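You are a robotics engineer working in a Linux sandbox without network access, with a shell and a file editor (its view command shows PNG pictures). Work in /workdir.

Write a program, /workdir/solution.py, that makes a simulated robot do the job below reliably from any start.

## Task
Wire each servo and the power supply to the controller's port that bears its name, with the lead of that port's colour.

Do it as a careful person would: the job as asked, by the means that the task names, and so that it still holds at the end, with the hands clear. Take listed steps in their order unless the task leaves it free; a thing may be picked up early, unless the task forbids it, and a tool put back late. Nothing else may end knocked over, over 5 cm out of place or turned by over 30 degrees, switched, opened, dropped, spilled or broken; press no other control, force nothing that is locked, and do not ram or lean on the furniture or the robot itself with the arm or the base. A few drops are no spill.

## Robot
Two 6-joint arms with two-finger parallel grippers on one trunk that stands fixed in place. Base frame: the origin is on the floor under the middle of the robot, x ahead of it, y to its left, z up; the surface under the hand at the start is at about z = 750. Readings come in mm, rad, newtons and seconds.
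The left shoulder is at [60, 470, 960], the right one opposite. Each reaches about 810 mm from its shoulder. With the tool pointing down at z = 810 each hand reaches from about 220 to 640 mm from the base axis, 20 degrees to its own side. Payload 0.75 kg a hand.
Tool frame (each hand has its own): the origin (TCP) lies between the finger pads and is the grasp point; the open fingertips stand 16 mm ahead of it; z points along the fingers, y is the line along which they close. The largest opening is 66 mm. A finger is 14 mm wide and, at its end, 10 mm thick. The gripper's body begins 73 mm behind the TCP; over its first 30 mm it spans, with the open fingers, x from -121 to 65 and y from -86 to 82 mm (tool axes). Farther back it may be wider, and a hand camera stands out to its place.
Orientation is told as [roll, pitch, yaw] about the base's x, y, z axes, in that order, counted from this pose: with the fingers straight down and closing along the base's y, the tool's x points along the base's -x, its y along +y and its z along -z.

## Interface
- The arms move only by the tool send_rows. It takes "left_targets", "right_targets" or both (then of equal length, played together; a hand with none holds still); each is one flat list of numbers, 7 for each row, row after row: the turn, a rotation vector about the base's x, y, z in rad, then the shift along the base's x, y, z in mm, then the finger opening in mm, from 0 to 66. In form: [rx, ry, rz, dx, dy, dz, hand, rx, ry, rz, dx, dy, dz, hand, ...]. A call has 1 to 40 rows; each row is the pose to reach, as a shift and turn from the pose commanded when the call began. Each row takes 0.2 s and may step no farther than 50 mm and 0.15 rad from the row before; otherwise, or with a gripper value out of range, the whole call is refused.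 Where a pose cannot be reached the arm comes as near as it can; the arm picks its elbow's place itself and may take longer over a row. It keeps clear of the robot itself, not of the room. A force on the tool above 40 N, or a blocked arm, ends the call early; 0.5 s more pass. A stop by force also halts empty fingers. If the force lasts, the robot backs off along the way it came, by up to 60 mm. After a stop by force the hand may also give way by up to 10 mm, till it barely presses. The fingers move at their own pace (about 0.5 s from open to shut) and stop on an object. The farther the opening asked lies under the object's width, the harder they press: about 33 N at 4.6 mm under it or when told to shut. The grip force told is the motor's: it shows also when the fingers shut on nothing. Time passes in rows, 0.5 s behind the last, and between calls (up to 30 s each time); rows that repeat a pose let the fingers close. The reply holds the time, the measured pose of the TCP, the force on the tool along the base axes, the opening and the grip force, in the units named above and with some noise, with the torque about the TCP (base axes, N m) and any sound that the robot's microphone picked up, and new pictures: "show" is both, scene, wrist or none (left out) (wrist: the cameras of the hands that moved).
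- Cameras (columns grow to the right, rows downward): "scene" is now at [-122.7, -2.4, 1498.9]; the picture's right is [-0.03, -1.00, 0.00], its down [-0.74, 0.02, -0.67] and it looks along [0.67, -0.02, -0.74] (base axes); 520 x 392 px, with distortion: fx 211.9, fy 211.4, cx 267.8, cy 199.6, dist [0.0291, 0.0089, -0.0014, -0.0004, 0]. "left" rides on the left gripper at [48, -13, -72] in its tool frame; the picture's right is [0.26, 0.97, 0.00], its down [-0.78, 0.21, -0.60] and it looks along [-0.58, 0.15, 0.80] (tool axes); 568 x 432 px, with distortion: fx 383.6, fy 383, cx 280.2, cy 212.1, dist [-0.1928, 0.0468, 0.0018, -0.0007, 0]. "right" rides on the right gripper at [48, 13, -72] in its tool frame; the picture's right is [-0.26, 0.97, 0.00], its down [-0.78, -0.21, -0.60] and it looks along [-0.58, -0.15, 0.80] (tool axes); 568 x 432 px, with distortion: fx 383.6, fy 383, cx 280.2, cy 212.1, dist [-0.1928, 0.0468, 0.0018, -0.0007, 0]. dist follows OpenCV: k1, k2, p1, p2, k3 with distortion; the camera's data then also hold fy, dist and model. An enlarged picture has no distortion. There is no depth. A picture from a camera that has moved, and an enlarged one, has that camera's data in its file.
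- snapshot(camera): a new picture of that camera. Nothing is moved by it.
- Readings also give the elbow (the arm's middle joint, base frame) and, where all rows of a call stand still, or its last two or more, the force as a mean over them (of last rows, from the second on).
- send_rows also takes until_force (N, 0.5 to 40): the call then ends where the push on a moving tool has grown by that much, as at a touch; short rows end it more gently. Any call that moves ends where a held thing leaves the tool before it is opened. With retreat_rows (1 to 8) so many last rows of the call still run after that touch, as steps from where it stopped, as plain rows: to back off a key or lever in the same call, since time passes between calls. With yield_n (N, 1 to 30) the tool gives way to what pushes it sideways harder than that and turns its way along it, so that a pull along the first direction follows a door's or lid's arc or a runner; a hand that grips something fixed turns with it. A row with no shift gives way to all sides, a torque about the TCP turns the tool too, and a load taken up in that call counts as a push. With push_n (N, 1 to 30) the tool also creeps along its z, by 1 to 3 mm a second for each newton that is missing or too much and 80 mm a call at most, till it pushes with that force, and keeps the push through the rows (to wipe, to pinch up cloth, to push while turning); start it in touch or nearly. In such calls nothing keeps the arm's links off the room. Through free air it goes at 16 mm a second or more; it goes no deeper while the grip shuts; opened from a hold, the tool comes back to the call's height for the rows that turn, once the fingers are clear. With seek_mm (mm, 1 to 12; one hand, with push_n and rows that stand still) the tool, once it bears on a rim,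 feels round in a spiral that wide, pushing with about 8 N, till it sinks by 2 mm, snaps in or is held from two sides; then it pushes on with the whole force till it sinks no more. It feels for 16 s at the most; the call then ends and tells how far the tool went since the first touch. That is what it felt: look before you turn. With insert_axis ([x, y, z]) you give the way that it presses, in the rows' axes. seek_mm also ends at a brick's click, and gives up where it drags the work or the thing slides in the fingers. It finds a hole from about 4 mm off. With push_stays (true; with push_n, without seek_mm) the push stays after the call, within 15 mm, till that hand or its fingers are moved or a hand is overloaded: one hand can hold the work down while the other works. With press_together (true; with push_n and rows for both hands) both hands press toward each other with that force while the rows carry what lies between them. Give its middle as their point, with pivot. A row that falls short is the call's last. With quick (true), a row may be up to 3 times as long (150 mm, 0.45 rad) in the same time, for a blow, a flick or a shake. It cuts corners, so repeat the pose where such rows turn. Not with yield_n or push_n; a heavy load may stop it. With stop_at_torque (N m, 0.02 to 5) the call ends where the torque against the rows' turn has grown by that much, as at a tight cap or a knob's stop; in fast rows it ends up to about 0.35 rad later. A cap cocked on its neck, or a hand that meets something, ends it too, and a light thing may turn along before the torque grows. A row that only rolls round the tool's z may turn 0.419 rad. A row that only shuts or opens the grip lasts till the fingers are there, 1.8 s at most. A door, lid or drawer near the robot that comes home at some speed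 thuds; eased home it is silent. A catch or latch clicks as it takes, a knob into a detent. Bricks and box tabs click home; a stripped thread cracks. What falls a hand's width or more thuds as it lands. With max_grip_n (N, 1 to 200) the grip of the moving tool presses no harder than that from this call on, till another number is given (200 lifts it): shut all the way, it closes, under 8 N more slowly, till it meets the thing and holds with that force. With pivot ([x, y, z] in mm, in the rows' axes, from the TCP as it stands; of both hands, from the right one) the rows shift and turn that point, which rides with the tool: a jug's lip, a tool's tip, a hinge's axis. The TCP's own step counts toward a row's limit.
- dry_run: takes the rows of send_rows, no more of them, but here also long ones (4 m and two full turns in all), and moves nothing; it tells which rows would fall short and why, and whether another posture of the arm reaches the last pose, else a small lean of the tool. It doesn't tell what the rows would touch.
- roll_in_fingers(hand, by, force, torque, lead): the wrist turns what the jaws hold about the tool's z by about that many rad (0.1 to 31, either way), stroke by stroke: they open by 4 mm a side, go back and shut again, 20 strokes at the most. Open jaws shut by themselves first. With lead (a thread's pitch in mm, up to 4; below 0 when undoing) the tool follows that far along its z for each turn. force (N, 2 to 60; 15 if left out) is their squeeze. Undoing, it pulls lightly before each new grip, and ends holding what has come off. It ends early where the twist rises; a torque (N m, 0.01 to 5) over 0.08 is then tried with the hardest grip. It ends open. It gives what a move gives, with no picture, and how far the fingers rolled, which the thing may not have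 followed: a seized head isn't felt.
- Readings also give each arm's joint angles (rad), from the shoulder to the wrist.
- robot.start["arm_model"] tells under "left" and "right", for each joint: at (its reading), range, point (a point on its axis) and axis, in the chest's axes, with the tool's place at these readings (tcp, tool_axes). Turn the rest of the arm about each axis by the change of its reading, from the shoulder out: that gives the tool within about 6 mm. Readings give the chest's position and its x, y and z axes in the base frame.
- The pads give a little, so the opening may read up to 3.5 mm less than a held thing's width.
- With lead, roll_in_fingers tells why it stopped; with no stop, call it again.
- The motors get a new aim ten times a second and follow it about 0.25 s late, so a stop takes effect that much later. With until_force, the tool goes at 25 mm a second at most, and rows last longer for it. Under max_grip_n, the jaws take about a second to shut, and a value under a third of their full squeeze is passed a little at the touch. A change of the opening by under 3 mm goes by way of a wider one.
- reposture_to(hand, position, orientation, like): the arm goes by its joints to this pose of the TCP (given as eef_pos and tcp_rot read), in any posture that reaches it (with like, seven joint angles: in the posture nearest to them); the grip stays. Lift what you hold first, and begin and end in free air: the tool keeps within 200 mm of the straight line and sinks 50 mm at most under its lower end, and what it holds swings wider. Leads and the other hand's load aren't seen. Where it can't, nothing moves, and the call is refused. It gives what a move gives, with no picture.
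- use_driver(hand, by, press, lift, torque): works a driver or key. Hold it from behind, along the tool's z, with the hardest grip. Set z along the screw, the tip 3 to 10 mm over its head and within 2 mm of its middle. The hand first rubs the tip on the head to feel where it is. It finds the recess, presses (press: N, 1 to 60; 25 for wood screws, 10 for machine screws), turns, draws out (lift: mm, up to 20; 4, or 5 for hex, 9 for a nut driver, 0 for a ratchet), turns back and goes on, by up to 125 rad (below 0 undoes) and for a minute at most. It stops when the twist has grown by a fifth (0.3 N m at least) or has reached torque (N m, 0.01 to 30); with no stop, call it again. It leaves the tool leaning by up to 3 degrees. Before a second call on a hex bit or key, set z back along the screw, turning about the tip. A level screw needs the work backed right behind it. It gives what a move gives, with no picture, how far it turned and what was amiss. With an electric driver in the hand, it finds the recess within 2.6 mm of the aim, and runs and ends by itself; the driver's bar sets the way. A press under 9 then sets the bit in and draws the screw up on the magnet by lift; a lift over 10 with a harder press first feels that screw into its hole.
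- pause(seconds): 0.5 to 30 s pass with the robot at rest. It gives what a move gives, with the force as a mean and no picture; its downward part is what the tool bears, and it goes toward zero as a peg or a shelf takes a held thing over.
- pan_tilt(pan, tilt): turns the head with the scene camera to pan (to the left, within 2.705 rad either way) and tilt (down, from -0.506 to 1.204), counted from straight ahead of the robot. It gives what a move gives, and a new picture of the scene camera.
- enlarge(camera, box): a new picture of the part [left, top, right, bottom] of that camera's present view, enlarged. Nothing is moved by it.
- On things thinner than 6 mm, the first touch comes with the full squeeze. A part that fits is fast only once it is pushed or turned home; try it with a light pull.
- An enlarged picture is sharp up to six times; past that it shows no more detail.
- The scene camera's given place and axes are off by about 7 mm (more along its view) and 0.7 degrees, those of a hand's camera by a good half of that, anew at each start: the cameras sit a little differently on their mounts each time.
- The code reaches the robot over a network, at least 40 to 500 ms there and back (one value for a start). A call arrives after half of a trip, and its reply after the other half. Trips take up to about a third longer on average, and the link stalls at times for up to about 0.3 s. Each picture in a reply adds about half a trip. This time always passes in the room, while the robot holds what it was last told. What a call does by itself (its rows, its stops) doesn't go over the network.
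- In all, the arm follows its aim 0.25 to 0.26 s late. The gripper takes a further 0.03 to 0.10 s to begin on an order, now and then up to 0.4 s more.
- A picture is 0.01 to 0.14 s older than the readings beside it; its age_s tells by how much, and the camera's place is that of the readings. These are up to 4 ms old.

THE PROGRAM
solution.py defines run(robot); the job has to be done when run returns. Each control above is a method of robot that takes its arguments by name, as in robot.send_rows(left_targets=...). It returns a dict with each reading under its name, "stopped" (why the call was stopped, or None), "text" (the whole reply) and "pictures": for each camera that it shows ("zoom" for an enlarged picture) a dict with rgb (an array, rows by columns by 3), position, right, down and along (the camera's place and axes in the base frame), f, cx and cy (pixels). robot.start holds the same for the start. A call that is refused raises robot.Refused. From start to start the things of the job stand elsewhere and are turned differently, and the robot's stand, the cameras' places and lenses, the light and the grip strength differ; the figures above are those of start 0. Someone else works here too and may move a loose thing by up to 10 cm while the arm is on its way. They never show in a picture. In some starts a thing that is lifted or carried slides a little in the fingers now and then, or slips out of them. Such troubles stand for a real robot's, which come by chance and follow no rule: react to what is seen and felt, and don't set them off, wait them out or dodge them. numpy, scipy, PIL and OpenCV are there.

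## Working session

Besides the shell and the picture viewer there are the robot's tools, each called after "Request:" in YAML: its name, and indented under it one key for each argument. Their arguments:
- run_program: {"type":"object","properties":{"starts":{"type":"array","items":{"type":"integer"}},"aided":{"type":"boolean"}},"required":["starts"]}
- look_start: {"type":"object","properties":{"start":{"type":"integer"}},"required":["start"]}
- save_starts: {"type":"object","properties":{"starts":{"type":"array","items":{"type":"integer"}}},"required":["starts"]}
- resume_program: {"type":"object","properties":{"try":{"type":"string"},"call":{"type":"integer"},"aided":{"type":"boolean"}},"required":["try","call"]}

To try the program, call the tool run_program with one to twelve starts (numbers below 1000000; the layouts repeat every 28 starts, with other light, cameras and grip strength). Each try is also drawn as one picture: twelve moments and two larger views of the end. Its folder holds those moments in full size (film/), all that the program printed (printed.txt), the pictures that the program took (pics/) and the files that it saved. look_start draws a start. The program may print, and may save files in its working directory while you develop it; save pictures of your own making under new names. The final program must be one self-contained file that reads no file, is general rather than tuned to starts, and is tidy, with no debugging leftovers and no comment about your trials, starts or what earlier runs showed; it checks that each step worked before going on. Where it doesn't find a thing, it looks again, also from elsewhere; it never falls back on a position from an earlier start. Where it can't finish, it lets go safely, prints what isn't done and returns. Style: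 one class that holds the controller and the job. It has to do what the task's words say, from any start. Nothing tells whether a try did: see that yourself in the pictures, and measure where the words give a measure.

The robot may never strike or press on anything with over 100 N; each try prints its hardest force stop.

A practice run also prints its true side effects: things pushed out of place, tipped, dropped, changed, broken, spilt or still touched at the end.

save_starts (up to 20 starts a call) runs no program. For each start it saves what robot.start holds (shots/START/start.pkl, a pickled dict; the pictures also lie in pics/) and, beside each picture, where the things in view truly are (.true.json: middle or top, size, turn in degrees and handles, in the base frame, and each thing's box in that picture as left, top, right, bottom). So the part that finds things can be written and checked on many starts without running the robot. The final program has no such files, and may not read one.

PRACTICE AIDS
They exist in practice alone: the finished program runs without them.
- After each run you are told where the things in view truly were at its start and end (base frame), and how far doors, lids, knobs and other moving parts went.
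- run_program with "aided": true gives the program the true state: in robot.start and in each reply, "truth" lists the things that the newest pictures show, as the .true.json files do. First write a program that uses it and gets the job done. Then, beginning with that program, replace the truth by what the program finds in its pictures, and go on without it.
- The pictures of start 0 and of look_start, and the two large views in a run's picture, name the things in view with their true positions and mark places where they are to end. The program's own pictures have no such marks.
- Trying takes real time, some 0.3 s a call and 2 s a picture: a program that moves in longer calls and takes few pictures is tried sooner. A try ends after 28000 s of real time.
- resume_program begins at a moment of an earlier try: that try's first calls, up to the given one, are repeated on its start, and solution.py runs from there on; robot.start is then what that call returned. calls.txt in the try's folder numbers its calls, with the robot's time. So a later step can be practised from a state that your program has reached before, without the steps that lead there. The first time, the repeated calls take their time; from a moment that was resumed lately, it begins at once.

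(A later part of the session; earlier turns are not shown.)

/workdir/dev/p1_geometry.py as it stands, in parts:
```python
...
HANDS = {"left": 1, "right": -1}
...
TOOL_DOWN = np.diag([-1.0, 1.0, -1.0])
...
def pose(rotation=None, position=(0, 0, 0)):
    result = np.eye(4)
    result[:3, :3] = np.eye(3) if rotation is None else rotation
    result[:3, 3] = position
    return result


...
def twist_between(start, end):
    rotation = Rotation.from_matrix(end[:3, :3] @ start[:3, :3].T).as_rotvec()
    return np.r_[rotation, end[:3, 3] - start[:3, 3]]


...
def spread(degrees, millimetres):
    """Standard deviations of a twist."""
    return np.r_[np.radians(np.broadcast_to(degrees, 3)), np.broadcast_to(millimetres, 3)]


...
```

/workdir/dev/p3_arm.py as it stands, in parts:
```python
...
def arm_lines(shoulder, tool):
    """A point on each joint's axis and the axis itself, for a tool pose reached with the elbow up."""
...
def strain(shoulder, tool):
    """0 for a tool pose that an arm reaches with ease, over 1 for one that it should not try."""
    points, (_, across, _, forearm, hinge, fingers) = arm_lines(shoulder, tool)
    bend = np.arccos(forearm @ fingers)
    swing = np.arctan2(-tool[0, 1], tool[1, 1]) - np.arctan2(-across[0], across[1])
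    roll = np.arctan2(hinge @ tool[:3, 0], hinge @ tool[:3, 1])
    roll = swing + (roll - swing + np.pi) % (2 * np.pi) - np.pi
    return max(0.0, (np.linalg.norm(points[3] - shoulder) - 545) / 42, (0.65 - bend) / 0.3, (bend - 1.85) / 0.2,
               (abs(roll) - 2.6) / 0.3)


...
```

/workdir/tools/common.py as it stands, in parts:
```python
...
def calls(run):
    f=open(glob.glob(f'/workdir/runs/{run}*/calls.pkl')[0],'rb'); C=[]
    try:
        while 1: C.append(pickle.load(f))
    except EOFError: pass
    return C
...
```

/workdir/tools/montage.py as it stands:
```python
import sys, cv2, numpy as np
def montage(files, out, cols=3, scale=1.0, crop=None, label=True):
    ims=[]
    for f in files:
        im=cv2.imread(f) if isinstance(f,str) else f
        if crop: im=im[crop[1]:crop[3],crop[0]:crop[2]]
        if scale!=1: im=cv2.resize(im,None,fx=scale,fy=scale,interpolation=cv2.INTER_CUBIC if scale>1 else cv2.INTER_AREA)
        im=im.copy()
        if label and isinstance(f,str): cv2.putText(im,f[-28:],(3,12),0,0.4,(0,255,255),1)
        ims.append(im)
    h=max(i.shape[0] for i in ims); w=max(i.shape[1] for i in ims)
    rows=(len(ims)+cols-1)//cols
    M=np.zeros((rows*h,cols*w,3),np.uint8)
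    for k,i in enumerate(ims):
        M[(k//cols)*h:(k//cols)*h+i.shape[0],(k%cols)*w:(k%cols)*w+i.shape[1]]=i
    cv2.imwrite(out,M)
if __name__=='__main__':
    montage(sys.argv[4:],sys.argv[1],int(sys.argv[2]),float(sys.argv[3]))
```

```bash
cd /workdir && sed -n 1,330p dev/p4_job.py
```

```text
from p3_arm import *  # dev
from devlog import log, show, Recorder, notes, K, angles  # dev


class Trouble(Exception):
    """A step did not work."""


class Wiring:
    """Controls the robot and does the job."""

    def __init__(self, robot):
        self.robot, self.reply = robot, robot.start
        self.scene, self.rail, self.head = make_view(robot.start["pictures"]["scene"]), np.eye(4), np.eye(4)
        self.sockets, self.loose, self.leads, self.tried = [], [], {}, []
        self.arms = {}
        for hand, side in HANDS.items():
            camera = inverse(self.reading(hand)) @ make_view(robot.start["pictures"][hand]).pose
            shoulder = np.add(robot.start["arm_model"][hand]["point"][1], robot.start["chest position"])
            self.arms[hand] = Record(shoulder=shoulder, mount=pose(camera[:3, :3], CAMERA_MOUNT * (1, side, 1)),
                                     lessons=[], opening=66.0, held=None)

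    # Where the hands are.

    def reading(self, hand):
        rotation = Rotation.from_euler("xyz", self.reply[hand + "_tcp_rot"]).as_matrix() @ TOOL_DOWN
        return inverse(self.rail) @ pose(rotation, self.reply[hand + "_eef_pos"])

    def width(self, hand):
        return self.reply[hand + "_grip_width"]

    def shoulder(self, hand):
        return carry(inverse(self.rail), self.arms[hand].shoulder)

    def error(self, hand, reading):
        return expected_error(posture_of(self.shoulder(hand), reading), self.arms[hand].lessons)

    def tool(self, hand):
        """The tool's true pose, as far as it is known."""
        return nudged(self.reading(hand), self.error(hand, self.reading(hand))[0])

    def way_to(self, hand, target):
        """The twist of the readings that brings the tool to a true pose."""
        reading = target
        for _ in range(2):
            reading = nudged(target, -self.error(hand, reading)[0])
        return twist_between(self.reading(hand), reading)

    def strain(self, hand, *tools):
        lessons = self.arms[hand].lessons
        error = lessons[0].error if lessons else np.zeros(6)
        return max(strain(self.shoulder(hand), nudged(tool, -error)) for tool in tools)

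    # Moving.

    def rows(self, hand, twists):
        rows = np.array(twists) @ np.kron(np.eye(2), self.rail[:3, :3].T)
        return {hand + "_targets": np.c_[rows, np.full(len(rows), self.arms[hand].opening)].ravel().tolist()}

    def can_pass(self, hand, tools):
        """Whether the robot's own check lets a hand pass through these poses."""
        text = self.robot.dry_run(**self.rows(hand, [self.way_to(hand, tool) for tool in tools]))["text"]
        if "fall short" in text: log("   dry:", text[:200])  # dev
        return "fall short: row" not in text

    def send(self, hand, twists, **options):
        arm = self.arms[hand]
        self.reply = self.robot.send_rows(**self.rows(hand, twists), **options)
        if notes(self.reply): log("   NOTE:", notes(self.reply)[:220], self.reply[hand + "_wrist_force"])  # dev
        if arm.held and self.width(hand) < 9:
            arm.held = None
            raise Trouble("a plug slipped out of the fingers")

    def shift(self, hand, twist):
        distance = np.linalg.norm(twist[3:])
        count = int(max(np.linalg.norm(twist[:3]) / 0.09, distance / 28, np.sqrt(distance) / 1.2)) + 1
        share = np.arange(1, count + 1)[:, None] / count
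        self.send(hand, share ** 2 * (3 - 2 * share) * twist)

    def go(self, hand, target, within=8.0):
        """Go straight to a pose, then make up for what the soft joints fall short."""
        self.shift(hand, self.way_to(hand, target))
        made_up = np.zeros(6)
        for attempt in range(6):
            miss = self.way_to(hand, target)
            made_up += miss
            if np.abs(miss / spread(within + 1, within)).max() < 1 or np.abs(made_up / spread(12, 8 + 4 * within)).max() > 1:
                break
            self.shift(hand, miss)
        miss = self.way_to(hand, target)
        log("   go", hand, target[:3, 3], "n", attempt, "miss", miss * K, "F", self.reply[hand + "_wrist_force"])  # dev
        if np.abs(miss / spread(within + 4, within + 4)).max() > 1:
            raise Trouble("the hand did not get where it was sent")

    def run_up(self, hand, target, way, within):
        """Reach a pose by the same run-up again and again, so that the joints' friction is the same each time."""
        back, shares = np.r_[0, 0, 0, -way], np.array([0.15, 0.5, 0.85, 1.0])[:, None]
        for attempt in range(5):
            miss = self.way_to(hand, target)
            if attempt and np.abs(miss / spread(within + 0.5, within)).max() < 1:
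                break
            if attempt and np.abs(miss / spread(8, 10)).max() > 1:
                raise Trouble("the hand did not get where it was sent")
            self.send(hand, np.r_[shares * (miss + back), [miss + back], miss + (1 - shares) * back])
        log("   run_up", hand, target[:3, 3], "n", attempt, "miss", self.way_to(hand, target) * K, "F", self.reply[hand + "_wrist_force"])  # dev

    def grip(self, hand, opening):
        self.arms[hand].opening = opening
        self.send(hand, np.zeros((3, 6)))

    def rise(self, hand):
        if self.tool(hand)[2, 3] < SAFE_Z - 15:
            self.shift(hand, np.r_[0, 0, 0, -10, 0, SAFE_Z - self.tool(hand)[2, 3]])

    def park(self, hand):
        """Take a hand out of the head's sight."""
        self.rise(hand)
        rest = inverse(self.rail) @ pose(TOOL_DOWN, (300, 460 * HANDS[hand], TABLE_Z + 260))
        self.shift(hand, twist_between(self.reading(hand), rest))

    # Looking with the head.

    def zoom(self, low, high):
        """An enlarged view from the head of a box in the rail's frame."""
        to_rail = inverse(self.rail) @ self.head
        pixels = project(seen_from(self.scene, to_rail @ self.scene.pose), box_corners(low, high))
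        size = np.array(self.scene.rgb.shape[1::-1])
        half = size * min(0.5, (np.ptp(pixels, axis=0) / size).max() / 2)
        middle = np.clip((pixels.min(0) + pixels.max(0)) / 2, half, size - half)
        box = np.r_[middle - half, middle + half].round().astype(int).tolist()
        view = make_view(self.robot.enlarge(camera="scene", box=box)["pictures"]["zoom"])
        return seen_from(view, to_rail @ view.pose)

    def find_rail(self):
        """Find the rail, the ports, and the device that bears each port's name."""
        for side in (0, 1, -1):
            self.reply = self.robot.pan_tilt(pan=0.35 * side, tilt=0.92)
            self.scene, self.rail = make_view(self.reply["pictures"]["scene"]), np.eye(4)
            rail, ports = find_controller([self.zoom((350, 200 * side - 300, TABLE_Z), (650, 200 * side + 300, TABLE_Z + TOP_Z))])
            if rail is None:
                continue
            self.rail = rail
            views = [self.zoom((-20, y - 150, 0), (40, y + 150, TOP_Z)) for y in (0, -260, 260)]
            found = fit(views[:1], rail_outline(ports), np.eye(4), spread((0.7, 0.7, 3), 8), 3.5)
            devices = find_devices([seen_from(view, inverse(found.pose) @ view.pose) for view in views], ports)
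            log("rail", rail[:3, 3], found.pose[:3, 3], found.count, found.share, [(d.colour, round(float(d.y), 1), d.pale) for d in devices])  # dev
            if found.share > 0.6 and devices:
                seen = rail @ fit(views, rail_outline(ports + devices), found.pose, spread(0.5, 3), 1.5).pose
                self.rail = pose(turn(heading(seen) * Z), (*seen[:2, 3], TABLE_Z))
                self.head, self.sockets = self.rail @ inverse(seen), ports + devices
                return
        raise Trouble("the controller and the named devices were not found")

    def survey(self):
        """See which sockets are taken, where the loose plugs are and how the leads lie."""
        views = [self.zoom((-250, y - 170, 0), (15, y + 170, 55)) for y in (-250, 20, 290)]
        for socket in self.sockets:
            socket.short = shortfall(best_view(views, socket_pose(socket)[:3, 3]), socket)
            socket.taken = socket.short is not None
        masks = colour_masks(mosaic(views, grid(TABLE_XS, TABLE_YS, origin=CABLE_THICKNESS / 2 * Z)))
        self.leads = {colour: lead_points(views, masks, colour, self.sockets) for colour in HUES}
        self.loose = []
        for colour in HUES:
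            plugs = [plug for plug in find_plugs(views, colour, TABLE_XS, TABLE_YS) if self.is_loose(plug)]
            for plug in sorted(plugs, key=lambda plug: -plug.score)[:len(self.free_sockets(colour))]:
                found = track(plug.view, body_outline(colour), plug.pose, spread((3, 3, 6), (3, 3, 1)), 1.5)
                if found.share > 0.5:
                    plug.pose = pose(turn(heading(found.pose) * Z), found.pose[:3, 3])
                self.loose.append(plug)
                log("  plug", colour, plug.pose[:3, 3], round(np.degrees(heading(plug.pose))), round(plug.score, 2), round(found.share, 2))  # dev
        show("survey", Record(rgb=mosaic(views, grid(TABLE_XS[::-1], TABLE_YS[::-1], origin=3 * Z))))  # dev

    def free_sockets(self, colour):
        return sorted((socket for socket in self.sockets if socket.colour == colour and not socket.taken),
                      key=lambda socket: socket.y)

    def is_loose(self, plug):
        """Whether a patch of colour is neither a port's label nor a plug in a socket."""
        eye, place = plug.view.pose[:3, 3], plug.pose[:3, 3]
        x, y, _ = eye + (place - eye) * (SOCKET_Z - eye[2]) / (place[2] - eye[2])
        return not (any(socket.taken and socket.colour == plug.colour and np.hypot(x - SEATED_X, y - socket.y) < 16
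                        for socket in self.sockets) or (place[0] > 25 and abs(y) < 2.2 * PORT_PITCH))

    # Looking with the hands.

    def look(self, hand):
        self.reply = self.robot.pause(seconds=0.5)
        view = make_view(self.robot.snapshot(camera=hand)["pictures"][hand])
        view.tool, view.opening = self.tool(hand), self.width(hand)
        view.pose = view.tool @ self.arms[hand].mount
        view.fingers = [carry(view.tool, solid) for solid in finger_solids(view.opening + 1, 0.8)]
        return view

    def learn(self, hand, view, sockets, solids=()):
        """Measure the hand's true pose against the labels and sockets in a view."""
        reading, tcp = self.reading(hand), view.tool[:3, 3]
        sigma = np.maximum(1.3 * self.error(hand, reading)[1], spread(0.5, 1.5))
        outline_of = rail_outline(sockets, [*view.fingers, *solids], tcp)
        found = track(view, outline_of, pose(None, tcp), sigma, 2.5)
        true = inverse(found.pose @ pose(None, -tcp)) @ view.tool
        good = found.count > 15 and found.share > 0.6 and np.abs(twist_between(view.tool, true) / sigma).max() < 4
        log("  learn", hand, found.count, round(found.share, 2), twist_between(view.tool, true) * K, "sd", sigma * K, good)  # dev
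        show("learn", view, carry(found.pose, outline_of(view, found.pose)[:, :3]))  # dev
        if good:
            noise = 4 * np.linalg.inv(found.information + np.diag(spread(20, 50) ** -2.0)) + np.diag(spread(0.1, 0.25) ** 2)
            self.arms[hand].lessons.append(Record(**vars(posture_of(self.shoulder(hand), reading)),
                                                  error=twist_between(reading, true), noise=noise))
        return good

    def calibrate(self, hand):
        """Find where the hand's camera sits from the fingers' outline, and the arm's error from the rail."""
        arm, side = self.arms[hand], HANDS[hand]
        stands = [pose(TOOL_DOWN, (-105, side * y, SAFE_Z - 20)) for y in np.arange(100, 440, 20)]
        for stand in [stand for stand in stands if self.strain(hand, stand) < 0.3][::3]:
            self.go(hand, stand)
            views = []
            for opening in (36, 66):
                self.grip(hand, opening)
                views.append(seen_from(self.look(hand), arm.mount))
            guess = search(views[0], finger_outline(views[0].opening), np.eye(4), spread(0.3, 4), 2.0)
            found = fit(views, lambda view, _: finger_outline(view.opening), np.eye(4), spread(0.3, 4), 1.5, guess)
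            log("fingers", hand, (inverse(found.pose) @ arm.mount)[:3, 3], found.count, found.share)  # dev
            show("fingers", views[0], carry(found.pose, finger_outline(views[0].opening)[:, :3]))  # dev
            if found.share > 0.6:
                arm.mount = inverse(found.pose) @ arm.mount
                if self.sight(hand, pose(None, (-70, side * 60, SAFE_Z - 30)) @ gripping(25)):
                    for yaw in (side * 60, -side * 60):
                        self.sight(hand, pose(turn(np.radians(yaw) * Z), (-90, side * 130, SAFE_Z - 25)) @ gripping(18))
                    return
        raise Trouble(f"the {hand} hand's camera could not be calibrated")

    def sight(self, hand, stand):
        """Look at the rail from a pose, to learn the arm's error there."""
        while self.strain(hand, stand) > 0.8:
            stand = shifted(stand, 10 * unit(self.shoulder(hand) - stand[:3, 3]) * (1, 1, 0))
        self.arms[hand].opening = 66
        if self.tool(hand)[2, 3] > SAFE_Z + 30:
            self.go(hand, shifted(stand, (-15, 0, SAFE_Z - stand[2, 3])), 20)
        self.go(hand, stand)
        return self.learn(hand, self.look(hand), self.sockets)

    def see_plug(self, hand, colour, expected):
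        """The pose of the plug nearest to where it is expected."""
        view = self.look(hand)
        xs, ys = (np.arange(middle - 45, middle + 45) for middle in expected[:2, 3])
        for guess in [expected] + [plug.pose for plug in find_plugs([view], colour, xs, ys)]:
            found = track(view, body_outline(colour, view.fingers), guess, spread((5, 5, 6), (3, 3, 2.5)), 1.5)
            log("  see", colour, found.pose[:3, 3], angles(found.pose), found.count, round(found.share, 2))  # dev
            show("see", view, carry(found.pose, body_outline(colour, view.fingers)(view, found.pose)[:, :3]))  # dev
            if found.count > 30 and found.share > 0.6:
                return levelled(found.pose)
        raise Trouble(f"the {colour} plug is not where it was")

    def see_held(self, hand):
        """Measure how the plug sits in the fingers."""
        held, view = self.arms[hand].held, self.look(hand)
        outline_of = body_outline(held.colour, view.fingers)
        for sigma, share in ((spread(2.5, 1.5), 0.8), (spread(8, 4), 0.65)):
            found = track(view, outline_of, view.tool @ held.pose, sigma, 1.5)
            rel = inverse(view.tool) @ found.pose  # dev
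            log("  held", rel[:3, 3], angles(TOOL_DOWN @ rel[:3, :3]), found.count, round(found.share, 2), "at", found.pose[:3, 3], "w", view.opening)  # dev
            show("held", view, carry(found.pose, outline_of(view, found.pose)[:, :3]))  # dev
            if found.count > 22 and found.share > share:
                held.pose = inverse(view.tool) @ found.pose
                break
        return view

    # Handling a plug.

    def hover(self, hand, tool, opening):
        self.rise(hand)
        self.arms[hand].opening = opening
        hover = drawn_back(tool, 50)
        self.go(hand, shifted(hover, (0, 0, SAFE_Z - hover[2, 3])), 20)
        self.go(hand, hover, 4)

    def pick(self, hand, colour, place, grip, boxes):
        """Come down on a plug, looking at it on the way, and shut the fingers on it."""
        tool = tool_for(place, grip)
        self.hover(hand, tool, grip.opening)
        for height in (14, 0):
            before, place = place, self.see_plug(hand, colour, place)
            tool = tool_for(place, grip)
            if (np.abs(twist_between(before, place) / spread(20, 12)).max() > 1
                    or clearance(tool, grip.opening, boxes) < 1 or self.strain(hand, tool) > 1.25):
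                raise Trouble(f"the {colour} plug lies otherwise than it seemed")
            if height:
                self.run_up(hand, drawn_back(tool, height), 22 * tool[:3, 2], 1.5)
        self.go(hand, tool, 1.0)
        seat = inverse(self.tool(hand)) @ place
        self.grip(hand, 0)
        log("  closed", self.width(hand), "before", seat[:3, 3], angles(TOOL_DOWN @ seat[:3, :3]))  # dev
        if not 10 < self.width(hand) < 17:
            raise Trouble(f"the fingers did not shut squarely on the {colour} plug")
        self.arms[hand].held = Record(colour=colour, pose=squared(seat))

    def lift(self, hand):
        """Lift the held plug backward, out from under any cable and away from the rail."""
        self.go(hand, drawn_back(self.tool(hand), 30))
        self.see_held(hand)
        plug = self.tool(hand) @ self.arms[hand].held.pose
        self.go(hand, shifted(self.tool(hand), (min(0, -70 - plug[0, 3]), 0, CARRY_Z - plug[2, 3])), 12)

    def holding_at(self, hand, socket, short):
        """The tool's pose that puts the held plug so far short of being home."""
        home = socket_pose(socket) @ inverse(self.arms[hand].held.pose)
        others = [Record(**{**vars(other), "taken": other.taken and other is not socket}) for other in self.sockets]
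        if clearance(home, 16, obstacles(others)) < 1.5 or self.strain(hand, home) > 1.25:
            raise Trouble(f"the {socket.colour} plug sits badly in the fingers")
        return shifted(home, -short * X)

    def insert(self, hand, socket):
        held = self.arms[hand].held
        self.go(hand, shifted(self.holding_at(hand, socket, 55), (CARRY_Z - SOCKET_Z) * Z), 6)
        self.see_held(hand)
        nearby = [other for other in self.sockets if abs(other.y - socket.y) < 3.5 * PORT_PITCH]
        for seek in (4, 4, 6):
            self.go(hand, self.holding_at(hand, socket, 34), 3)
            for short, within in ((22, 2.0), (15, 1.0)):
                self.run_up(hand, self.holding_at(hand, socket, short), 20 * X, within)
                view = self.see_held(hand)
                self.learn(hand, view, nearby, [carry(view.tool @ held.pose, box_corners(-BODY - 1, BODY + (NOSE + 1, 1, 1)))])
            self.run_up(hand, self.holding_at(hand, socket, 11.5), 22 * X, 0.5)
            if self.push_home(hand, seek):
                return
            self.shift(hand, np.r_[0, 0, 0, -26, 0, 0])
            self.see_held(hand)
        raise Trouble(f"the {socket.colour} plug did not go in")

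    def push_home(self, hand, seek):
```

```bash
cd /workdir && sed -n 330,700p dev/p4_job.py; cat dev/devlog.py; cat tools/plan28.py tools/common.py tools/dbg.py tools/build.py
```

```text
    def push_home(self, hand, seek):
        """Push the held plug in; it is home if it has gone all the way and stays under a light pull."""
        held = self.arms[hand].held
        self.send(hand, np.zeros((2, 6)), push_n=15, seek_mm=seek, insert_axis=self.rail[:3, 0].tolist())
        log("  pushed", (self.tool(hand) @ held.pose)[:3, 3])  # dev
        self.shift(hand, np.r_[0, 0, 0, -3, 0, 0])
        self.see_held(hand)
        short = SEATED_X - (self.tool(hand) @ held.pose)[0, 3]
        log("  pulled; short", short, self.reply[hand + "_wrist_force"])  # dev
        return short < 3

    def let_go(self, hand):
        self.arms[hand].held = None
        self.grip(hand, 28)
        self.shift(hand, self.way_to(hand, drawn_back(self.tool(hand), 40)))

    def lay_down(self, hand, spot):
        """Put the held plug on the table at a spot and let it go."""
        held, tool = self.arms[hand].held, self.tool(hand)
        plug = tool @ held.pose
        place = pose(turn(heading(plug) * Z), (*spot, BODY[2] + 1))
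        down = tool_for(place, Record(pose=inverse(held.pose), floor=1.5, opening=28))
        if plug[2, 2] < np.cos(np.radians(25)):
            down = tool_for(pose(plug[:3, :3], (*spot, BODY[0])), Record(pose=inverse(held.pose), floor=1.5, opening=28))
        self.go(hand, shifted(down, max(20, tool[2, 3] - down[2, 3]) * Z))
        self.go(hand, down, 2.5)
        self.let_go(hand)

    # The steps of the job.

    def connect(self, step):
        self.sight(step.hand, pose(None, (-70, step.socket.y, CARRY_Z - 10)) @ gripping(step.grip.pitch))
        self.pick(step.hand, step.colour, step.place, step.grip, obstacles(self.sockets))
        self.lift(step.hand)
        self.insert(step.hand, step.socket)
        self.let_go(step.hand)

    def reseat(self, step):
        """Push home again a plug that has been drawn partly out."""
        step.socket.taken = False
        self.sight(step.hand, pose(None, (-70, step.socket.y, CARRY_Z - 10)) @ gripping(step.grip.pitch))
        self.pick(step.hand, step.colour, step.place, step.grip, obstacles(self.sockets))
        self.push_home(step.hand, 1)
        self.let_go(step.hand)

    def move_plug(self, step):
        self.pick(step.hand, step.colour, step.place, step.grip, obstacles(self.sockets))
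        self.go(step.hand, drawn_back(self.tool(step.hand), 16))
        self.lay_down(step.hand, step.spot)

    def drag_cable(self, step):
        """Draw a plug that cannot be gripped into the open by its cable."""
        hand, tool = step.hand, tool_for(step.place, step.grip)
        self.hover(hand, tool, step.grip.opening)
        self.run_up(hand, drawn_back(tool, 14), 22 * tool[:3, 2], 1.5)
        self.go(hand, tool, 1.5)
        self.grip(hand, 0)
        log("  pinched", self.width(hand))  # dev
        show("pinch", self.look(hand))  # dev
        if not 0.8 < self.width(hand) < 6:
            raise Trouble(f"the fingers did not shut on the {step.colour} cable alone")
        self.go(hand, drawn_back(tool, 12))
        self.go(hand, shifted(tool, (*step.spot - step.place[:2, 3], 10)))
        self.go(hand, shifted(tool, (*step.spot - step.place[:2, 3], 3)), 3)
        self.let_go(hand)

    # Planning.

    def around(self, plug):
        """The points of the leads near a plug, other than the plug itself."""
        own = self.leads[plug.colour]
        own = own[(np.linalg.norm(own[:, :2] - plug.pose[:2, 3], axis=1) > 36) | (own[:, 2] > 10)]
        points = np.vstack([own] + [self.leads[colour] for colour in HUES if colour != plug.colour])
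        return points[np.linalg.norm(points[:, :2] - plug.pose[:2, 3], axis=1) < 200]

    def cheapest(self, steps, points, boxes):
        """The step that costs least once reach, room, crowding and earlier failures are counted."""
        steps, checked = sorted(steps, key=lambda step: step.cost), []
        while steps or checked:
            checked.sort(key=lambda step: step.cost)
            if checked and (not steps or checked[0].cost <= steps[0].cost):
                step = checked.pop(0)
                tool = tool_for(step.place, step.grip)
                if self.can_pass(step.hand, [drawn_back(tool, 130), shifted(tool, (-3, 0, -3))]):
                    return step
                checked = [other for other in checked if other.grip.pose is not step.grip.pose]
                continue
            step = steps.pop(0)
            tool = tool_for(step.place, step.grip)
            effort = self.strain(step.hand, tool, drawn_back(tool, 50))
            room = clearance(tool, step.grip.opening, boxes) if effort < 1 else 0
            overhang = self.overhang(tool, step.grip.opening)
            if room > 3 and overhang < 15:
                step.cost += effort + max(0, 8 - room) / 6 + max(0, overhang + 10) / 8 + crowding(tool, step.grip, points)
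                step.cost += sum(1.0 + 2.0 * (old.grip is step.grip) for old in self.tried
                                 if old.action == step.action and np.linalg.norm(old.place[:3, 3] - step.place[:3, 3]) < 15)
                checked.append(step)
        return None

    def overhang(self, tool, opening):
        """How far the low parts of the hand reach toward the robot's own base."""
        points = carry(self.rail @ tool, hand_points(round(opening)))
        return BASE_FRONT - points[points[:, 2] < BASE_TOP, 0].min(initial=1000)

    def insertions(self, socket):
        """The hands and grips with which a plug can be put into a socket, each with its cost."""
        boxes, costs = obstacles(self.sockets), {}
        for hand, grip in product(HANDS, grips(PITCHES)):
            key = hand, grip.settled.tobytes()
            if key not in costs:
                home = socket_pose(socket) @ grip.settled
                effort = self.strain(hand, home)
                costs[key] = effort if effort < 1 and clearance(home, 28, boxes) > 3 else None
            if costs[key] is not None:
                yield hand, grip, costs[key] + grip.cost

    def free_spot(self, colour, place, hand, tool, tail=0.0):
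        """An open place on the table to which a hand can take what it grips; a plug trails by tail."""
        others = np.vstack([self.leads[other] for other in HUES if other != colour])
        anchors = [(-60, socket.y) for socket in self.sockets if socket.colour == colour and socket.taken]

        def cost(spot):
            way = spot - place[:2, 3]
            plug = spot - tail * unit(way)
            near = np.exp(-((others[:, :2] - plug) ** 2).sum(1) / 25 ** 2) @ (others[:, 2] + 8) / 400
            there = shifted(tool, (*way, 0))
            return (near + abs(np.linalg.norm(way) - 60) / 80 + abs(plug[0] + 100) / 40 + 3 * self.strain(hand, there)
                    + max(0, self.overhang(there, 28) + 20) / 4
                    + sum(max(0, np.linalg.norm(spot - anchor) + tail - 0.75 * CABLE_LENGTH) / 10 for anchor in anchors))

        return min((np.array([x, place[1, 3] + dy]) for x, dy in product(np.arange(-175.5, -70, 15), range(-120, 121, 20))), key=cost)

    def step_for(self, plug, socket):
        """Connect a plug if it can be gripped well; else move it, or else drag it by its cable."""
        boxes, points, colour = obstacles(self.sockets), self.around(plug), plug.colour
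        best = self.cheapest([Record(action=self.connect, hand=hand, grip=grip, cost=cost, place=plug.pose)
                              for hand, grip, cost in self.insertions(socket)], points, boxes)
        moves = sum(old.colour == colour and old.action != self.connect for old in self.tried)
        if not best or best.cost > 3.5 + moves:
            move = self.cheapest([Record(action=self.move_plug, hand=hand, grip=grip, cost=3 + moves + grip.cost, place=plug.pose)
                                  for hand, grip in product(HANDS, grips((-12, 0, 12, 24, 34)))], points, boxes)
            pieces = cable_pieces(plug, self.leads[colour])[1:]
            others = np.vstack([self.leads[other] for other in HUES if other != colour])
            drag = self.cheapest([Record(action=self.drag_cable, hand=hand, grip=grip, cost=4 + moves + grip.cost + k / 6, place=piece)
                                  for hand, grip, (k, piece) in product(HANDS, pinches(), enumerate(pieces))], others, boxes)
            best = min(filter(None, (best, move, drag)), key=lambda step: step.cost, default=None)
        if best:
            best.colour, best.socket = colour, socket
            if best.action != self.connect:
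                best.spot = self.free_spot(colour, best.place, best.hand, tool_for(best.place, best.grip),
                                           np.linalg.norm(best.place[:2, 3] - plug.pose[:2, 3]))
        return best

    def next_step(self):
        for socket in self.sockets:
            if socket.taken and socket.short > 1.0:
                socket.taken = False
                steps = [Record(action=self.reseat, hand=hand, grip=grip, cost=cost, place=socket_pose(socket, socket.short),
                                colour=socket.colour, socket=socket) for hand, grip, cost in self.insertions(socket)]
                step = self.cheapest(steps, np.zeros((0, 3)), obstacles(self.sockets))
                socket.taken = True
                if step:
                    return step
        steps = []
        for plug in self.loose:
            free = self.free_sockets(plug.colour)
            mates = [other.pose[:2, 3] for other in self.loose if other.colour == plug.colour and other is not plug]
            socket = free[-1] if any(mate[1] < plug.pose[1, 3] for mate in mates) else free[0]
            step = self.step_for(plug, socket)
            if step:
                step.rank = 0.3 * min(step.cost, 6) - plug.pose[0, 3] / 60 + 0.7 * len(mates)
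                step.rank += sum(max(0, np.linalg.norm(mate - (-60, socket.y)) - 0.9 * CABLE_LENGTH) / 150 for mate in mates)
                if step.action == self.connect:
                    step.rank += sum(3 * np.exp(-((other.pose[1, 3] - socket.y) / 55) ** 2 - (max(0, -90 - other.pose[0, 3]) / 50) ** 2)
                                     for other in self.loose if other is not plug)
                step.rank += sum(old.failed and old.colour == plug.colour for old in self.tried)
                steps.append(step)
                log("   option", step.action.__name__, plug.colour, plug.pose[:2, 3], step.hand, step.grip.par, step.cost, step.rank)  # dev
        return min(steps, key=lambda step: step.rank, default=None)

    # The job.

    def recover(self, hand):
        """Put down what a hand holds, and get it clear."""
        try:
            if self.arms[hand].held:
                tool, held = self.tool(hand), self.arms[hand].held
                self.go(hand, shifted(tool, (min(0, -75 - tool[0, 3]), 0, 0)))
                self.lay_down(hand, self.free_spot(held.colour, self.tool(hand), hand, self.tool(hand)))
                return
        except Trouble as trouble:
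            log("TROUBLE in recover", trouble)  # dev
        self.let_go(hand)

    def run(self):
        for hand in HANDS:
            self.park(hand)
        self.find_rail()
        for hand in HANDS:
            self.calibrate(hand)
            self.park(hand)
        self.survey()
        while len(self.tried) < 22 and (step := self.next_step()):
            log("STEP", step.action.__name__, step.hand, step.colour, step.place[:3, 3], "->", step.socket.y, step.grip.par, step.cost, getattr(step, "spot", ""), "t", self.reply["clock"])  # dev
            step.failed = False
            self.tried.append(step)
            try:
                step.action(step)
            except Trouble as trouble:
                log("TROUBLE", trouble)  # dev
                step.failed = True
                self.recover(step.hand)
            self.park(step.hand)
            self.survey()
        print("steps", len(self.tried), "failed", sum(s.failed for s in self.tried), "short:", [s.short and round(float(s.short), 1) for s in self.sockets])


def run(robot):
    robot = Recorder(robot)  # dev
    Wiring(robot).run()
import numpy as np, cv2, pickle, os, time
np.set_printoptions(precision=1,suppress=True,linewidth=200)
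S=dict(n=0,calls=0,t0=time.time())
def log(*a):
    a=[round(float(x),2) if isinstance(x,(float,np.floating)) else x for x in a]
    print('[%d]'%S['calls'],*a,file=open('out.txt','a'))
def show(tag,view,pts=None):
    im=(255*(np.clip(view.rgb[...,::-1],0,255)/255)**.8).astype(np.uint8).copy()
    if pts is not None and len(pts):
        from p1_geometry import project
        for u in project(view,pts): cv2.circle(im,(int(u[0]*16),int(u[1]*16)),9,(255,0,255),-1,cv2.LINE_AA,4)
    name='%03d_%d_%s'%(S['calls'],S['n']%10,tag); S['n']+=1
    cv2.putText(im,name,(3,14),0,.5,(0,200,255),2)
    os.makedirs('dbg',exist_ok=True); cv2.imwrite('dbg/'+name+'.jpg',im)
class Recorder:
    """Logs every call, so that a run can be replayed offline."""
    def __init__(s,r):
        s._r=r; s.start=r.start; s.Refused=getattr(r,'Refused',Exception); s._f=open('calls.pkl','wb'); pickle.dump(('start',{},r.start),s._f)
    def __getattr__(s,k):
        def f(**kw):
            r=getattr(s._r,k)(**kw); S['calls']+=1
            pickle.dump((k,kw,r),s._f); s._f.flush(); return r
        return f
def notes(r):
    import re
    return ' | '.join(l for l in r['text'].split('\n') if not re.match(r'(clock|left_|right_|chest|head|left joints|right joints)',l)).replace('the commanded pose is now the measured one','')
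K=np.array([57.3,57.3,57.3,1,1,1])
def angles(P):
    from scipy.spatial.transform import Rotation
    return np.degrees(Rotation.from_matrix(P[:3,:3]).as_euler('xyz'))
"""Offline: the planner's first options on all layouts, from the true plug poses."""
from common import *
import devlog; devlog.log=lambda *a:None
from p4_job import *
import p4_job
class Fake:
    def __init__(s,st): s.start=st
    def dry_run(s,**k): return dict(text='')
def mk(y,c,port,pale=False): return Record(y=y,colour=c,port=port,round=c=='red',pale=pale,taken=False,short=None)
for n in [int(a) for a in sys.argv[1:]] or range(28):
    st=pickle.load(open(f'shots/{n}/start.pkl','rb')); w=Wiring(Fake(st))
    T=json.load(open(f'shots/{n}/pics/000_scene.true.json'))['things']
    rail,ports=find_controller([w.scene]) if 0 else (None,None)
    b=[t for t in T if t['name']=='fat round brush' ]
    r,_=find_controller([w.scene]); fx=min((423.6,473.6,523.6),key=lambda x:abs(x-r[0,3])); fy=min((-90,-40,10,60,110),key=lambda y:abs(y-r[1,3]))
    w.rail=pose(None,(fx,fy,750))
    w.sockets=[mk(63,'green',1),mk(21,'red',1),mk(-21,'yellow',1),mk(-63,'blue',1),mk(275.6,'red',0,True),mk(165.6,'blue',0),mk(-175.2,'green',0),mk(-279.6,'yellow',0)]
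    w.loose=[Record(colour=t['name'].split()[0],pose=pose(turn(np.radians(t['yaw']+90)*Z),np.array(t['centre'])-(fx,fy,749.5))) for t in T if t['name'].endswith(' plug')]
    w.leads={c:np.zeros((0,3)) for c in HUES}
    t0=time.time(); out=[]
    for p in w.loose:
        free=w.free_sockets(p.colour); mates=[o for o in w.loose if o.colour==p.colour and o is not p]
        s=w.step_for(p,free[-1] if mates and mates[0].pose[1,3]<p.pose[1,3] else free[0])
        if not s or s.cost>1.2: out.append(f"{p.colour[0]}{p.pose[:2,3].round().astype(int)}h{np.degrees(heading(p.pose)):.0f}:"+(f"{s.action.__name__[0]}{s.hand[0].upper()}{s.grip.par[:4]}={s.cost:.1f}".replace(' ','') if s else 'NONE'))
    print(n,fx,fy,len(w.loose),f'{time.time()-t0:.0f}s',*out)
import sys; sys.path.insert(0,'/workdir/tools'); sys.path.insert(0,'/workdir/dev')
import pickle,time,glob,json
from montage import montage
import numpy as np, cv2
np.set_printoptions(precision=2,suppress=True,linewidth=170)
def bgr(view,gamma=.75): return (255*(np.clip(view.rgb[...,::-1],0,255)/255)**gamma).astype(np.uint8).copy()
def draw(view,pts,im=None,col=(255,0,255),r=11):
    from p1_geometry import project
    if im is None: im=bgr(view)
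    for u in project(view,pts): cv2.circle(im,(int(u[0]*16),int(u[1]*16)),r,col,-1,cv2.LINE_AA,4)
    return im
def calls(run):
    f=open(glob.glob(f'/workdir/runs/{run}*/calls.pkl')[0],'rb'); C=[]
    try:
        while 1: C.append(pickle.load(f))
    except EOFError: pass
    return C
def notes(r):
    import re
    return ' | '.join(l for l in r['text'].split('\n') if not re.match(r'(clock|left_|right_|chest|head|left joints|right joints)',l))
"""dbg.py run from to [cols scale] [tag]: montage of the debug pictures between two calls."""
from common import *
run,a,b=sys.argv[1],int(sys.argv[2]),int(sys.argv[3]); cols=int(sys.argv[4]) if len(sys.argv)>4 else 4; sc=float(sys.argv[5]) if len(sys.argv)>5 else .7
tags=sys.argv[6].split(',') if len(sys.argv)>6 else ['']
F=sorted(glob.glob(f'/workdir/runs/{run}*/dbg/*.jpg'),key=lambda f:(int(f.split('/')[-1].split('_')[0]),f))
F=[f for f in F if a<=int(f.split('/')[-1].split('_')[0])<=b and any(t in f for t in tags)]
print(len(F)); montage([cv2.imread(f) for f in F[:24]],'/workdir/view/m.png',cols,sc)
"""build.py [final]: concatenates dev/p*.py into solution.py; 'final' strips the lines marked '# dev'."""
import glob,sys,re
final=len(sys.argv)>1
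out=[]
for f in sorted(glob.glob('/workdir/dev/p[0-9]*.py')):
    for line in open(f).read().splitlines():
        if line.endswith('# dev') and (final or re.match(r'from (p\d|devlog)',line)): continue
        out.append(line)
s='\n'.join(out)+'\n'
s=re.sub(r'\n{4,}','\n\n\n',s)
if not final: s=s.replace('\nHANDS =',"\nimport sys; sys.path.insert(0,'/workdir/dev')\nfrom devlog import log, show, Recorder, notes, K, angles\nHANDS =",1)
open('/workdir/solution.py','w').write(s); compile(s,'s','exec'); print(len(s.splitlines()),'lines')
```

```bash
cd /workdir && cat > tools/t12.py <<'EOF'
from common import *
from p3_arm import *
C=calls('010')
st=C[0][2]
print(st['arm_model']['left'])
for hand in HANDS:
    sh=np.add(st["arm_model"][hand]["point"][1], st["chest position"])
    last=None
    for k,kw,r in C[1:]:
        if hand+'_eef_pos' not in r: continue
        T=pose(Rotation.from_euler("xyz", r[hand + "_tcp_rot"]).as_matrix() @ TOOL_DOWN, r[hand+'_eef_pos'])
        if last is not None and np.abs(twist_between(last,T)/spread(25,150)).max()<1: continue
        last=T
        points,(_,across,_,forearm,hinge,fingers)=arm_lines(sh,T)
        bend=np.arccos(forearm@fingers)
        swing = np.arctan2(-T[0, 1], T[1, 1]) - np.arctan2(-across[0], across[1])
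        roll = np.arctan2(hinge @ T[:3, 0], hinge @ T[:3, 1])
        key=[x for x in r if 'joint' in x and x.startswith(hand)][0]
        print(hand,T[:3,3].round(),np.array(r[key]),'bend %.2f swing %.2f roll %.2f'%(bend,swing,roll),'elbow',points[2].round(),np.array(r[hand+'_elbow']).round(),'strain %.2f'%strain(sh,T))
EOF
cd tools && python3 t12.py | cut -c1-900 | head -40
```

```text
{'at': [0.88837, 0.18832, 0.0, 1.41948, 0.0014, 1.54915, 0.88471], 'range': [[-3.05433, 3.05433], [-1.81514, 1.22173], [0.0, 0.0], [0.03491, 3.10669], [-3.05433, 3.05433], [-1.8326, 2.19911], [-3.05433, 3.05433]], 'point': [[60.0, 470.0, -48.0], [60.0, 470.0, 0.0], [60.0, 470.0, 0.0], [132.3, 381.0, 283.6], [258.3, 225.9, 276.2], [321.4, 148.3, 272.5], [320.2, 149.5, 167.7]], 'axis': [[0.0, 0.0, -1.0], [0.7761, 0.6306, 0.0], [0.0, 0.0, 0.0], [0.7761, 0.6306, 0.0], [-0.6302, 0.7756, 0.037], [0.7761, 0.6307, -0.0014], [0.0108, -0.011, 0.9999]], 'slides': [False, False, False, False, False, False, False], 'tcp': [319.3, 150.5, 72.7], 'tool_axes': [[-0.9999, 0.0029, 0.01], [0.003, 0.9999, 0.0109], [-0.01, 0.011, -0.9999]]}
left [ 301.  460. 1014.] [ 0.  -0.4  0.   2.1  0.   1.4  0. ] bend 1.43 swing 0.04 roll -0.04 elbow [   3.  472. 1258.] [   8.  472. 1261.] strain 0.00
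left [331.  84. 871.] [ 1.   0.5  0.   1.5 -0.   1.1  1. ] bend 1.15 swing 0.97 roll -0.97 elbow [ 170.  311. 1194.] [ 174.  306. 1195.] strain 0.00
left [ 298.  458. 1015.] [ 0.  -0.4  0.   2.1  0.   1.4  0. ] bend 1.43 swing 0.04 roll -0.04 elbow [  -2.  472. 1257.] [  -0.  471. 1260.] strain 0.00
left [334. 180. 896.] [ 0.9  0.1  0.   2.  -0.3  0.8  1.2] bend 0.83 swing 0.96 roll -1.17 elbow [ 119.  390. 1246.] [ 117.  386. 1247.] strain 0.00
left [316. 266. 904.] [ 0.8  0.1  0.   2.  -0.3  1.2  2.3] bend 1.21 swing 2.20 roll -2.34 elbow [ 121.  400. 1248.] [ 123.  396. 1252.] strain 4.47
left [352. 174. 849.] [ 0.9  0.3  0.   1.9 -0.3  0.8  1.1] bend 0.77 swing 0.91 roll -1.09 elbow [ 150.  360. 1228.] [ 153.  359. 1228.] strain 0.00
left [ 300.  457. 1019.] [ 0.  -0.4  0.   2.1  0.   1.4  0. ] bend 1.44 swing 0.04 roll -0.04 elbow [  -1.  472. 1257.] [   1.  473. 1260.] strain 0.00
left [335.  74. 894.] [ 1.1  0.4  0.   1.6 -0.3  1.   1.3] bend 0.99 swing 1.10 roll -1.26 elbow [ 141.  320. 1210.] [ 146.  315. 1210.] strain 0.00
left [307. 167. 906.] [ 1.   0.3  0.   1.7 -0.3  1.4  2.5] bend 1.36 swing 2.39 roll -2.48 elbow [ 141.  339. 1221.] [ 146.  335. 1222.] strain 3.99
left [351.  71. 852.] [ 1.   0.5  0.   1.5 -0.2  0.9  1.2] bend 0.95 swing 1.08 roll -1.21 elbow [ 163.  301. 1190.] [ 165.  299. 1192.] strain 0.00
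left [ 301.  455. 1024.] [ 0.  -0.4  0.   2.1  0.   1.4  0. ] bend 1.46 swing 0.05 roll -0.04 elbow [  -1.  472. 1257.] [   4.  470. 1258.] strain 0.00
left [333. -10. 893.] [ 1.2  0.6  0.   1.2 -0.4  1.1  1.3] bend 1.14 swing 1.20 roll -1.34 elbow [ 145.  262. 1163.] [ 144.  261. 1164.] strain 0.00
left [260. 255. 915.] [ 1.1  0.   0.   2.1 -0.4  1.2  2.3] bend 1.23 swing 2.16 roll -2.34 elbow [  89.  418. 1257.] [  94.  415. 1261.] strain 4.49
left [351. -12. 842.] [ 1.1  0.8  0.   1.2 -0.3  1.1  1.3] bend 1.10 swing 1.19 roll -1.32 elbow [ 166.  246. 1135.] [ 164.  241. 1136.] strain 0.00
left [ 298.  455. 1030.] [ 0.  -0.4  0.   2.1  0.   1.5  0. ] bend 1.48 swing 0.03 roll -0.03 elbow [  -3.  472. 1256.] [   0.  470. 1259.] strain 0.00
right [ 318. -152. 1058.] [0.9 0.2 0.  1.3 0.  1.6 0.9] bend 1.63 swing -0.88 roll 0.88 elbow [ 129. -385. 1242.] [ 132. -382. 1241.] strain 0.00
right [ 300. -458. 1014.] [ 0.  -0.4  0.   2.1  0.   1.4  0. ] bend 1.43 swing -0.04 roll 0.04 elbow [   1. -472. 1257.] [   5. -473. 1262.] strain 0.00
right [334. -47. 871.] [ 1.   0.6  0.   1.3 -0.   1.2  1. ] bend 1.25 swing -1.00 roll 1.00 elbow [ 178. -286. 1169.] [ 181. -283. 1172.] strain 0.00
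right [ 297. -458. 1023.] [ 0.  -0.4  0.   2.1  0.   1.5  0. ] bend 1.46 swing -0.03 roll 0.03 elbow [  -3. -472. 1256.] [   1. -471. 1262.] strain 0.00
right [ 327. -174.  888.] [ 1.   0.2  0.   1.9 -0.3  0.9  1.1] bend 0.93 swing -0.95 roll 1.12 elbow [ 126. -373. 1239.] [ 128. -370. 1242.] strain 0.00
right [ 307. -272.  904.] [ 0.8  0.2  0.   1.9 -0.2  1.3  2.4] bend 1.35 swing -2.34 roll 2.42 elbow [ 134. -390. 1243.] [ 134. -386. 1246.] strain 4.20
right [ 359. -168.  850.] [ 0.9  0.3  0.   1.9 -0.4  0.7  1.1] bend 0.71 swing -0.85 roll 1.10 elbow [ 149. -359. 1227.] [ 153. -358. 1229.] strain 0.00
right [ 300. -455. 1020.] [ 0.  -0.4  0.   2.1  0.   1.4  0. ] bend 1.45 swing -0.05 roll 0.04 elbow [  -1. -473. 1257.] [   4. -469. 1260.] strain 0.00
right [330. -60. 890.] [ 1.1  0.5  0.   1.5 -0.3  1.1  1.2] bend 1.12 swing -1.07 roll 1.19 elbow [ 146. -299. 1195.] [ 147. -294. 1196.] strain 0.00
right [ 235. -172.  908.] [ 1.1  0.3  0.   1.8 -0.2  1.4  2.6] bend 1.45 swing -2.56 roll 2.60 elbow [ 118. -343. 1229.] [ 121. -340. 1230.] strain 3.60
right [ 297. -456. 1018.] [ 0.  -0.4  0.   2.1  0.   1.5  0. ] bend 1.49 swing -0.05 roll 0.05 elbow [   7. -473. 1258.] [  14. -472. 1260.] strain 0.00
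right [ 328. -279.  892.] [ 0.8 -0.   0.   2.2 -0.3  0.8  1. ] bend 0.81 swing -0.74 roll 0.94 elbow [  94. -438. 1259.] [ 100. -435. 1261.] strain 0.00
right [ 267. -168.  903.] [ 1.1  0.2  0.   1.9 -0.4  1.2  1.9] bend 1.21 swing -1.78 roll 1.92 elbow [ 109. -360. 1238.] [ 111. -354. 1240.] strain 5.86
right [ 359. -268.  848.] [ 0.7  0.1  0.   2.3 -0.6  0.5  1.2] bend 0.48 swing -0.67 roll 1.15 elbow [ 123. -413. 1251.] [ 127. -410. 1249.] strain 0.55
right [ 302. -456. 1015.] [ 0.  -0.4  0.   2.1  0.   1.4  0. ] bend 1.43 swing -0.05 roll 0.05 elbow [   2. -473. 1257.] [   4. -473. 1261.] strain 0.00
right [328. -62. 895.] [ 1.1  0.5  0.   1.5 -0.3  1.1  1.2] bend 1.12 swing -1.08 roll 1.20 elbow [ 143. -302. 1198.] [ 146. -298. 1200.] strain 0.00
right [ 236. -171.  906.] [ 1.1  0.3  0.   1.7 -0.2  1.5  2.6] bend 1.47 swing -2.61 roll 2.65 elbow [ 121. -340. 1227.] [ 122. -336. 1229.] strain 3.45
right [ 299. -456. 1017.] [ 0.  -0.4  0.   2.1  0.   1.5  0. ] bend 1.47 swing -0.05 roll 0.05 elbow [   8. -473. 1258.] [  14. -471. 1264.] strain 0.00
right [330. -60. 891.] [ 1.1  0.5  0.   1.5 -0.3  1.1  1.2] bend 1.13 swing -1.08 roll 1.20 elbow [ 146. -300. 1195.] [ 144. -298. 1196.] strain 0.00
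right [ 236. -173.  906.] [ 1.1  0.3  0.   1.7 -0.2  1.5  2.6] bend 1.47 swing -2.60 roll 2.64 elbow [ 120. -340. 1227.] [ 122. -338. 1228.] strain 3.47
right [ 298. -453. 1017.] [ 0.1 -0.4  0.   2.1  0.   1.5  0.1] bend 1.47 swing -0.06 roll 0.06 elbow [   7. -473. 1258.] [  10. -474. 1261.] strain 0.00
right [332. -63. 890.] [ 1.1  0.5  0.   1.5 -0.3  1.1  1.2] bend 1.12 swing -1.07 roll 1.19 elbow [ 147. -301. 1196.] [ 150. -300. 1196.] strain 0.00
right [ 235. -173.  907.] [ 1.1  0.3  0.   1.7 -0.2  1.5  2.6] bend 1.46 swing -2.60 roll 2.64 elbow [ 120. -341. 1228.] [ 121. -338. 1230.] strain 3.46
right [ 299. -457. 1018.] [ 0.  -0.4  0.   2.1  0.   1.5  0. ] bend 1.48 swing -0.05 roll 0.05 elbow [   8. -472. 1258.] [   7. -474. 1263.] strain 0.00
```

```bash
cd /workdir && sed -i 's/roll = np.arctan2(hinge @ tool\[:3, 0\], hinge @ tool\[:3, 1\])/roll = np.arctan2(-hinge @ tool[:3, 0], hinge @ tool[:3, 1])/' dev/p3_arm.py && grep -n "roll = " dev/p3_arm.py && timeout 550 python3 tools/plan28.py | cut -c1-420
```

```text
22:    roll = np.arctan2(-hinge @ tool[:3, 0], hinge @ tool[:3, 1])
23:    roll = swing + (roll - swing + np.pi) % (2 * np.pi) - np.pi
0 423.6 10 8 1s r[-54 194]h92:cL(18,-8,-15,2)=2.0 r[ -37 -275]h-88:cR(23,8,0,-3)=2.8
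1 523.6 60 8 1s r[-50 326]h90:cL(13,-8,0,-3)=1.3 r[ -49 -143]h-90:cL(33,8,30,2)=2.9 b[ -39 -263]h-76:cR(33,8,30,2)=2.9
2 423.6 60 8 0s r[-48 348]h91:cL(13,-8,0,-3)=2.1 r[ -43 -121]h-89:cL(18,8,15,2)=1.4
3 523.6 -40 8 1s g[-77 257]h92:cL(33,0,-30,2)=1.7 r[-58 347]h92:cL(13,-8,0,-3)=1.3 r[ -43 -122]h-90:cR(23,8,30,2)=3.0 y[-30 203]h90:mL(34,-8,-45,2)=7.1 y[ -27 -266]h-92:mR(34,8,45,2)=7.8
4 423.6 -40 8 0s r[-64 310]h93:cL(13,-8,0,-3)=1.6 y[-126  354]h92:cL(33,0,0,2)=1.7
5 473.6 -40 8 2s g[ -38 -319]h-85:cR(18,8,15,2)=2.8 r[-33 293]h90:cL(33,-8,-45,2)=4.5 r[ -30 -177]h-90:cR(33,8,45,2)=4.0 y[-148  305]h94:mL(12,0,0,2)=3.1
6 473.6 60 8 0s r[ -61 -194]h-85:cL(33,0,15,2)=2.1
7 523.6 110 8 1s r[-36 332]h90:mL(-12,0,30,2)=6.1 r[ -38 -137]h-90:cL(18,8,15,2)=2.7 b[-174 -284]h-91:cL(33,8,0,-7)=2.7
8 523.6 -40 8 0s g[-74 184]h91:cL(28,0,-30,2)=1.8 r[ -58 -200]h-90:cR(33,0,30,2)=1.8 y[-153  341]h90:mL(12,0,0,2)=3.1
9 523.6 110 8 2s g[ -32 -266]h-90:cR(28,8,45,2)=3.8 r[-32 293]h87:mL(34,-8,-30,2)=6.0 r[ -58 -176]h-101:cL(28,8,15,2)=2.1 y[-116  -91]h-90:mL(12,0,0,2)=3.1 b[-121 -318]h-85:mR(12,0,0,2)=3.1
10 523.6 10 8 1s g[-89 175]h115:cL(23,0,-30,2)=1.5 r[-44 253]h89:cL(13,-8,0,-3)=1.3 r[ -55 -216]h-91:mR(12,8,15,2)=4.4 y[-124  174]h97:cL(33,0,0,2)=1.6
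11 473.6 110 8 0s r[-61 317]h89:cL(18,-8,0,2)=1.8 r[ -52 -152]h-86:cL(23,8,-15,2)=1.4 b[-121 -289]h-89:cR(33,0,0,-7)=2.1
12 523.6 -90 8 1s g[-77 155]h91:cR(33,0,-15,2)=1.9 r[-47 334]h91:cL(13,-8,0,-3)=1.3 r[ -37 -135]h-89:cR(18,8,15,2)=2.1 y[-102  261]h83:mL(12,0,0,2)=3.1 y[ -51 -201]h-90:cR(18,8,15,2)=2.1
13 473.6 10 8 0s r[-46 324]h88:cL(13,-8,0,-3)=1.4 r[ -66 -145]h-92:cR(33,0,30,2)=2.5
14 423.6 110 8 1s g[ -56 -336]h-89:cR(18,8,15,2)=1.3 r[-62 292]h101:cL(13,-8,0,-3)=2.0
15 523.6 10 8 1s r[-104 -181]h-102:mR(12,0,0,2)=3.1 y[-133  349]h90:cL(33,0,0,2)=1.3
16 423.6 110 8 1s r[-34 328]h90:mL(-12,0,30,2)=6.8 r[ -31 -141]h-90:cL(18,8,15,2)=1.8 b[-185  204]h95:cL(18,8,0,2)=1.3
17 473.6 -40 8 1s r[-38 225]h89:cL(18,-8,-30,2)=2.3 r[ -48 -244]h-91:cR(28,8,30,2)=2.1 y[-30 364]h78:mL(-12,0,0,2)=3.8
18 423.6 60 8 0s r[-58 333]h93:cL(13,-8,0,-3)=2.0 r[ -32 -136]h-87:cL(18,8,15,2)=2.4
19 473.6 10 8 0s r[-81 311]h94:cL(13,-8,0,-3)=1.3 r[ -45 -157]h-86:cR(33,8,30,2)=2.9
20 473.6 110 8 0s r[-51 293]h90:cL(13,-8,0,-3)=1.7 b[-156 -337]h-90:cR(33,0,0,-7)=2.3
21 523.6 -40 8 2s g[-76 157]h84:cL(23,0,-15,2)=1.9 r[-29 239]h93:cL(28,-8,-45,2)=5.2 r[ -42 -228]h-91:cR(33,8,30,2)=3.1 y[-51 323]h91:mL(0,0,0,2)=3.7 y[  19 -125]h-54:NONE
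22 423.6 60 8 1s g[ -33 -252]h-83:cR(18,8,30,2)=2.2 r[-41 279]h88:cL(13,-8,0,-3)=1.9 r[ -77 -187]h-110:cL(33,0,30,2)=2.0
23 523.6 110 8 1s r[-57 315]h92:cL(13,-8,0,-3)=1.3 r[ -41 -155]h-88:cL(28,8,30,2)=2.8
24 523.6 10 8 1s r[-47 211]h91:cL(18,-8,-30,2)=2.0 r[ -42 -258]h-89:mR(12,8,0,2)=4.0 y[-141  335]h89:cL(33,0,0,2)=1.3
25 423.6 60 8 0s r[ -52 -189]h-86:cL(33,8,0,2)=1.7
26 523.6 110 8 1s r[-64 323]h91:cL(13,-8,0,-3)=1.3 r[ -60 -147]h-89:cL(18,8,0,2)=1.8 y[-122 -139]h-95:cR(18,8,30,2)=2.5 b[-163 -251]h-92:cL(33,0,0,2)=1.3
27 473.6 10 8 1s r[ -42 -207]h-85:cR(33,8,15,2)=2.3
```

```bash
cd /workdir && python3 tools/build.py
```

```text
1218 lines
```

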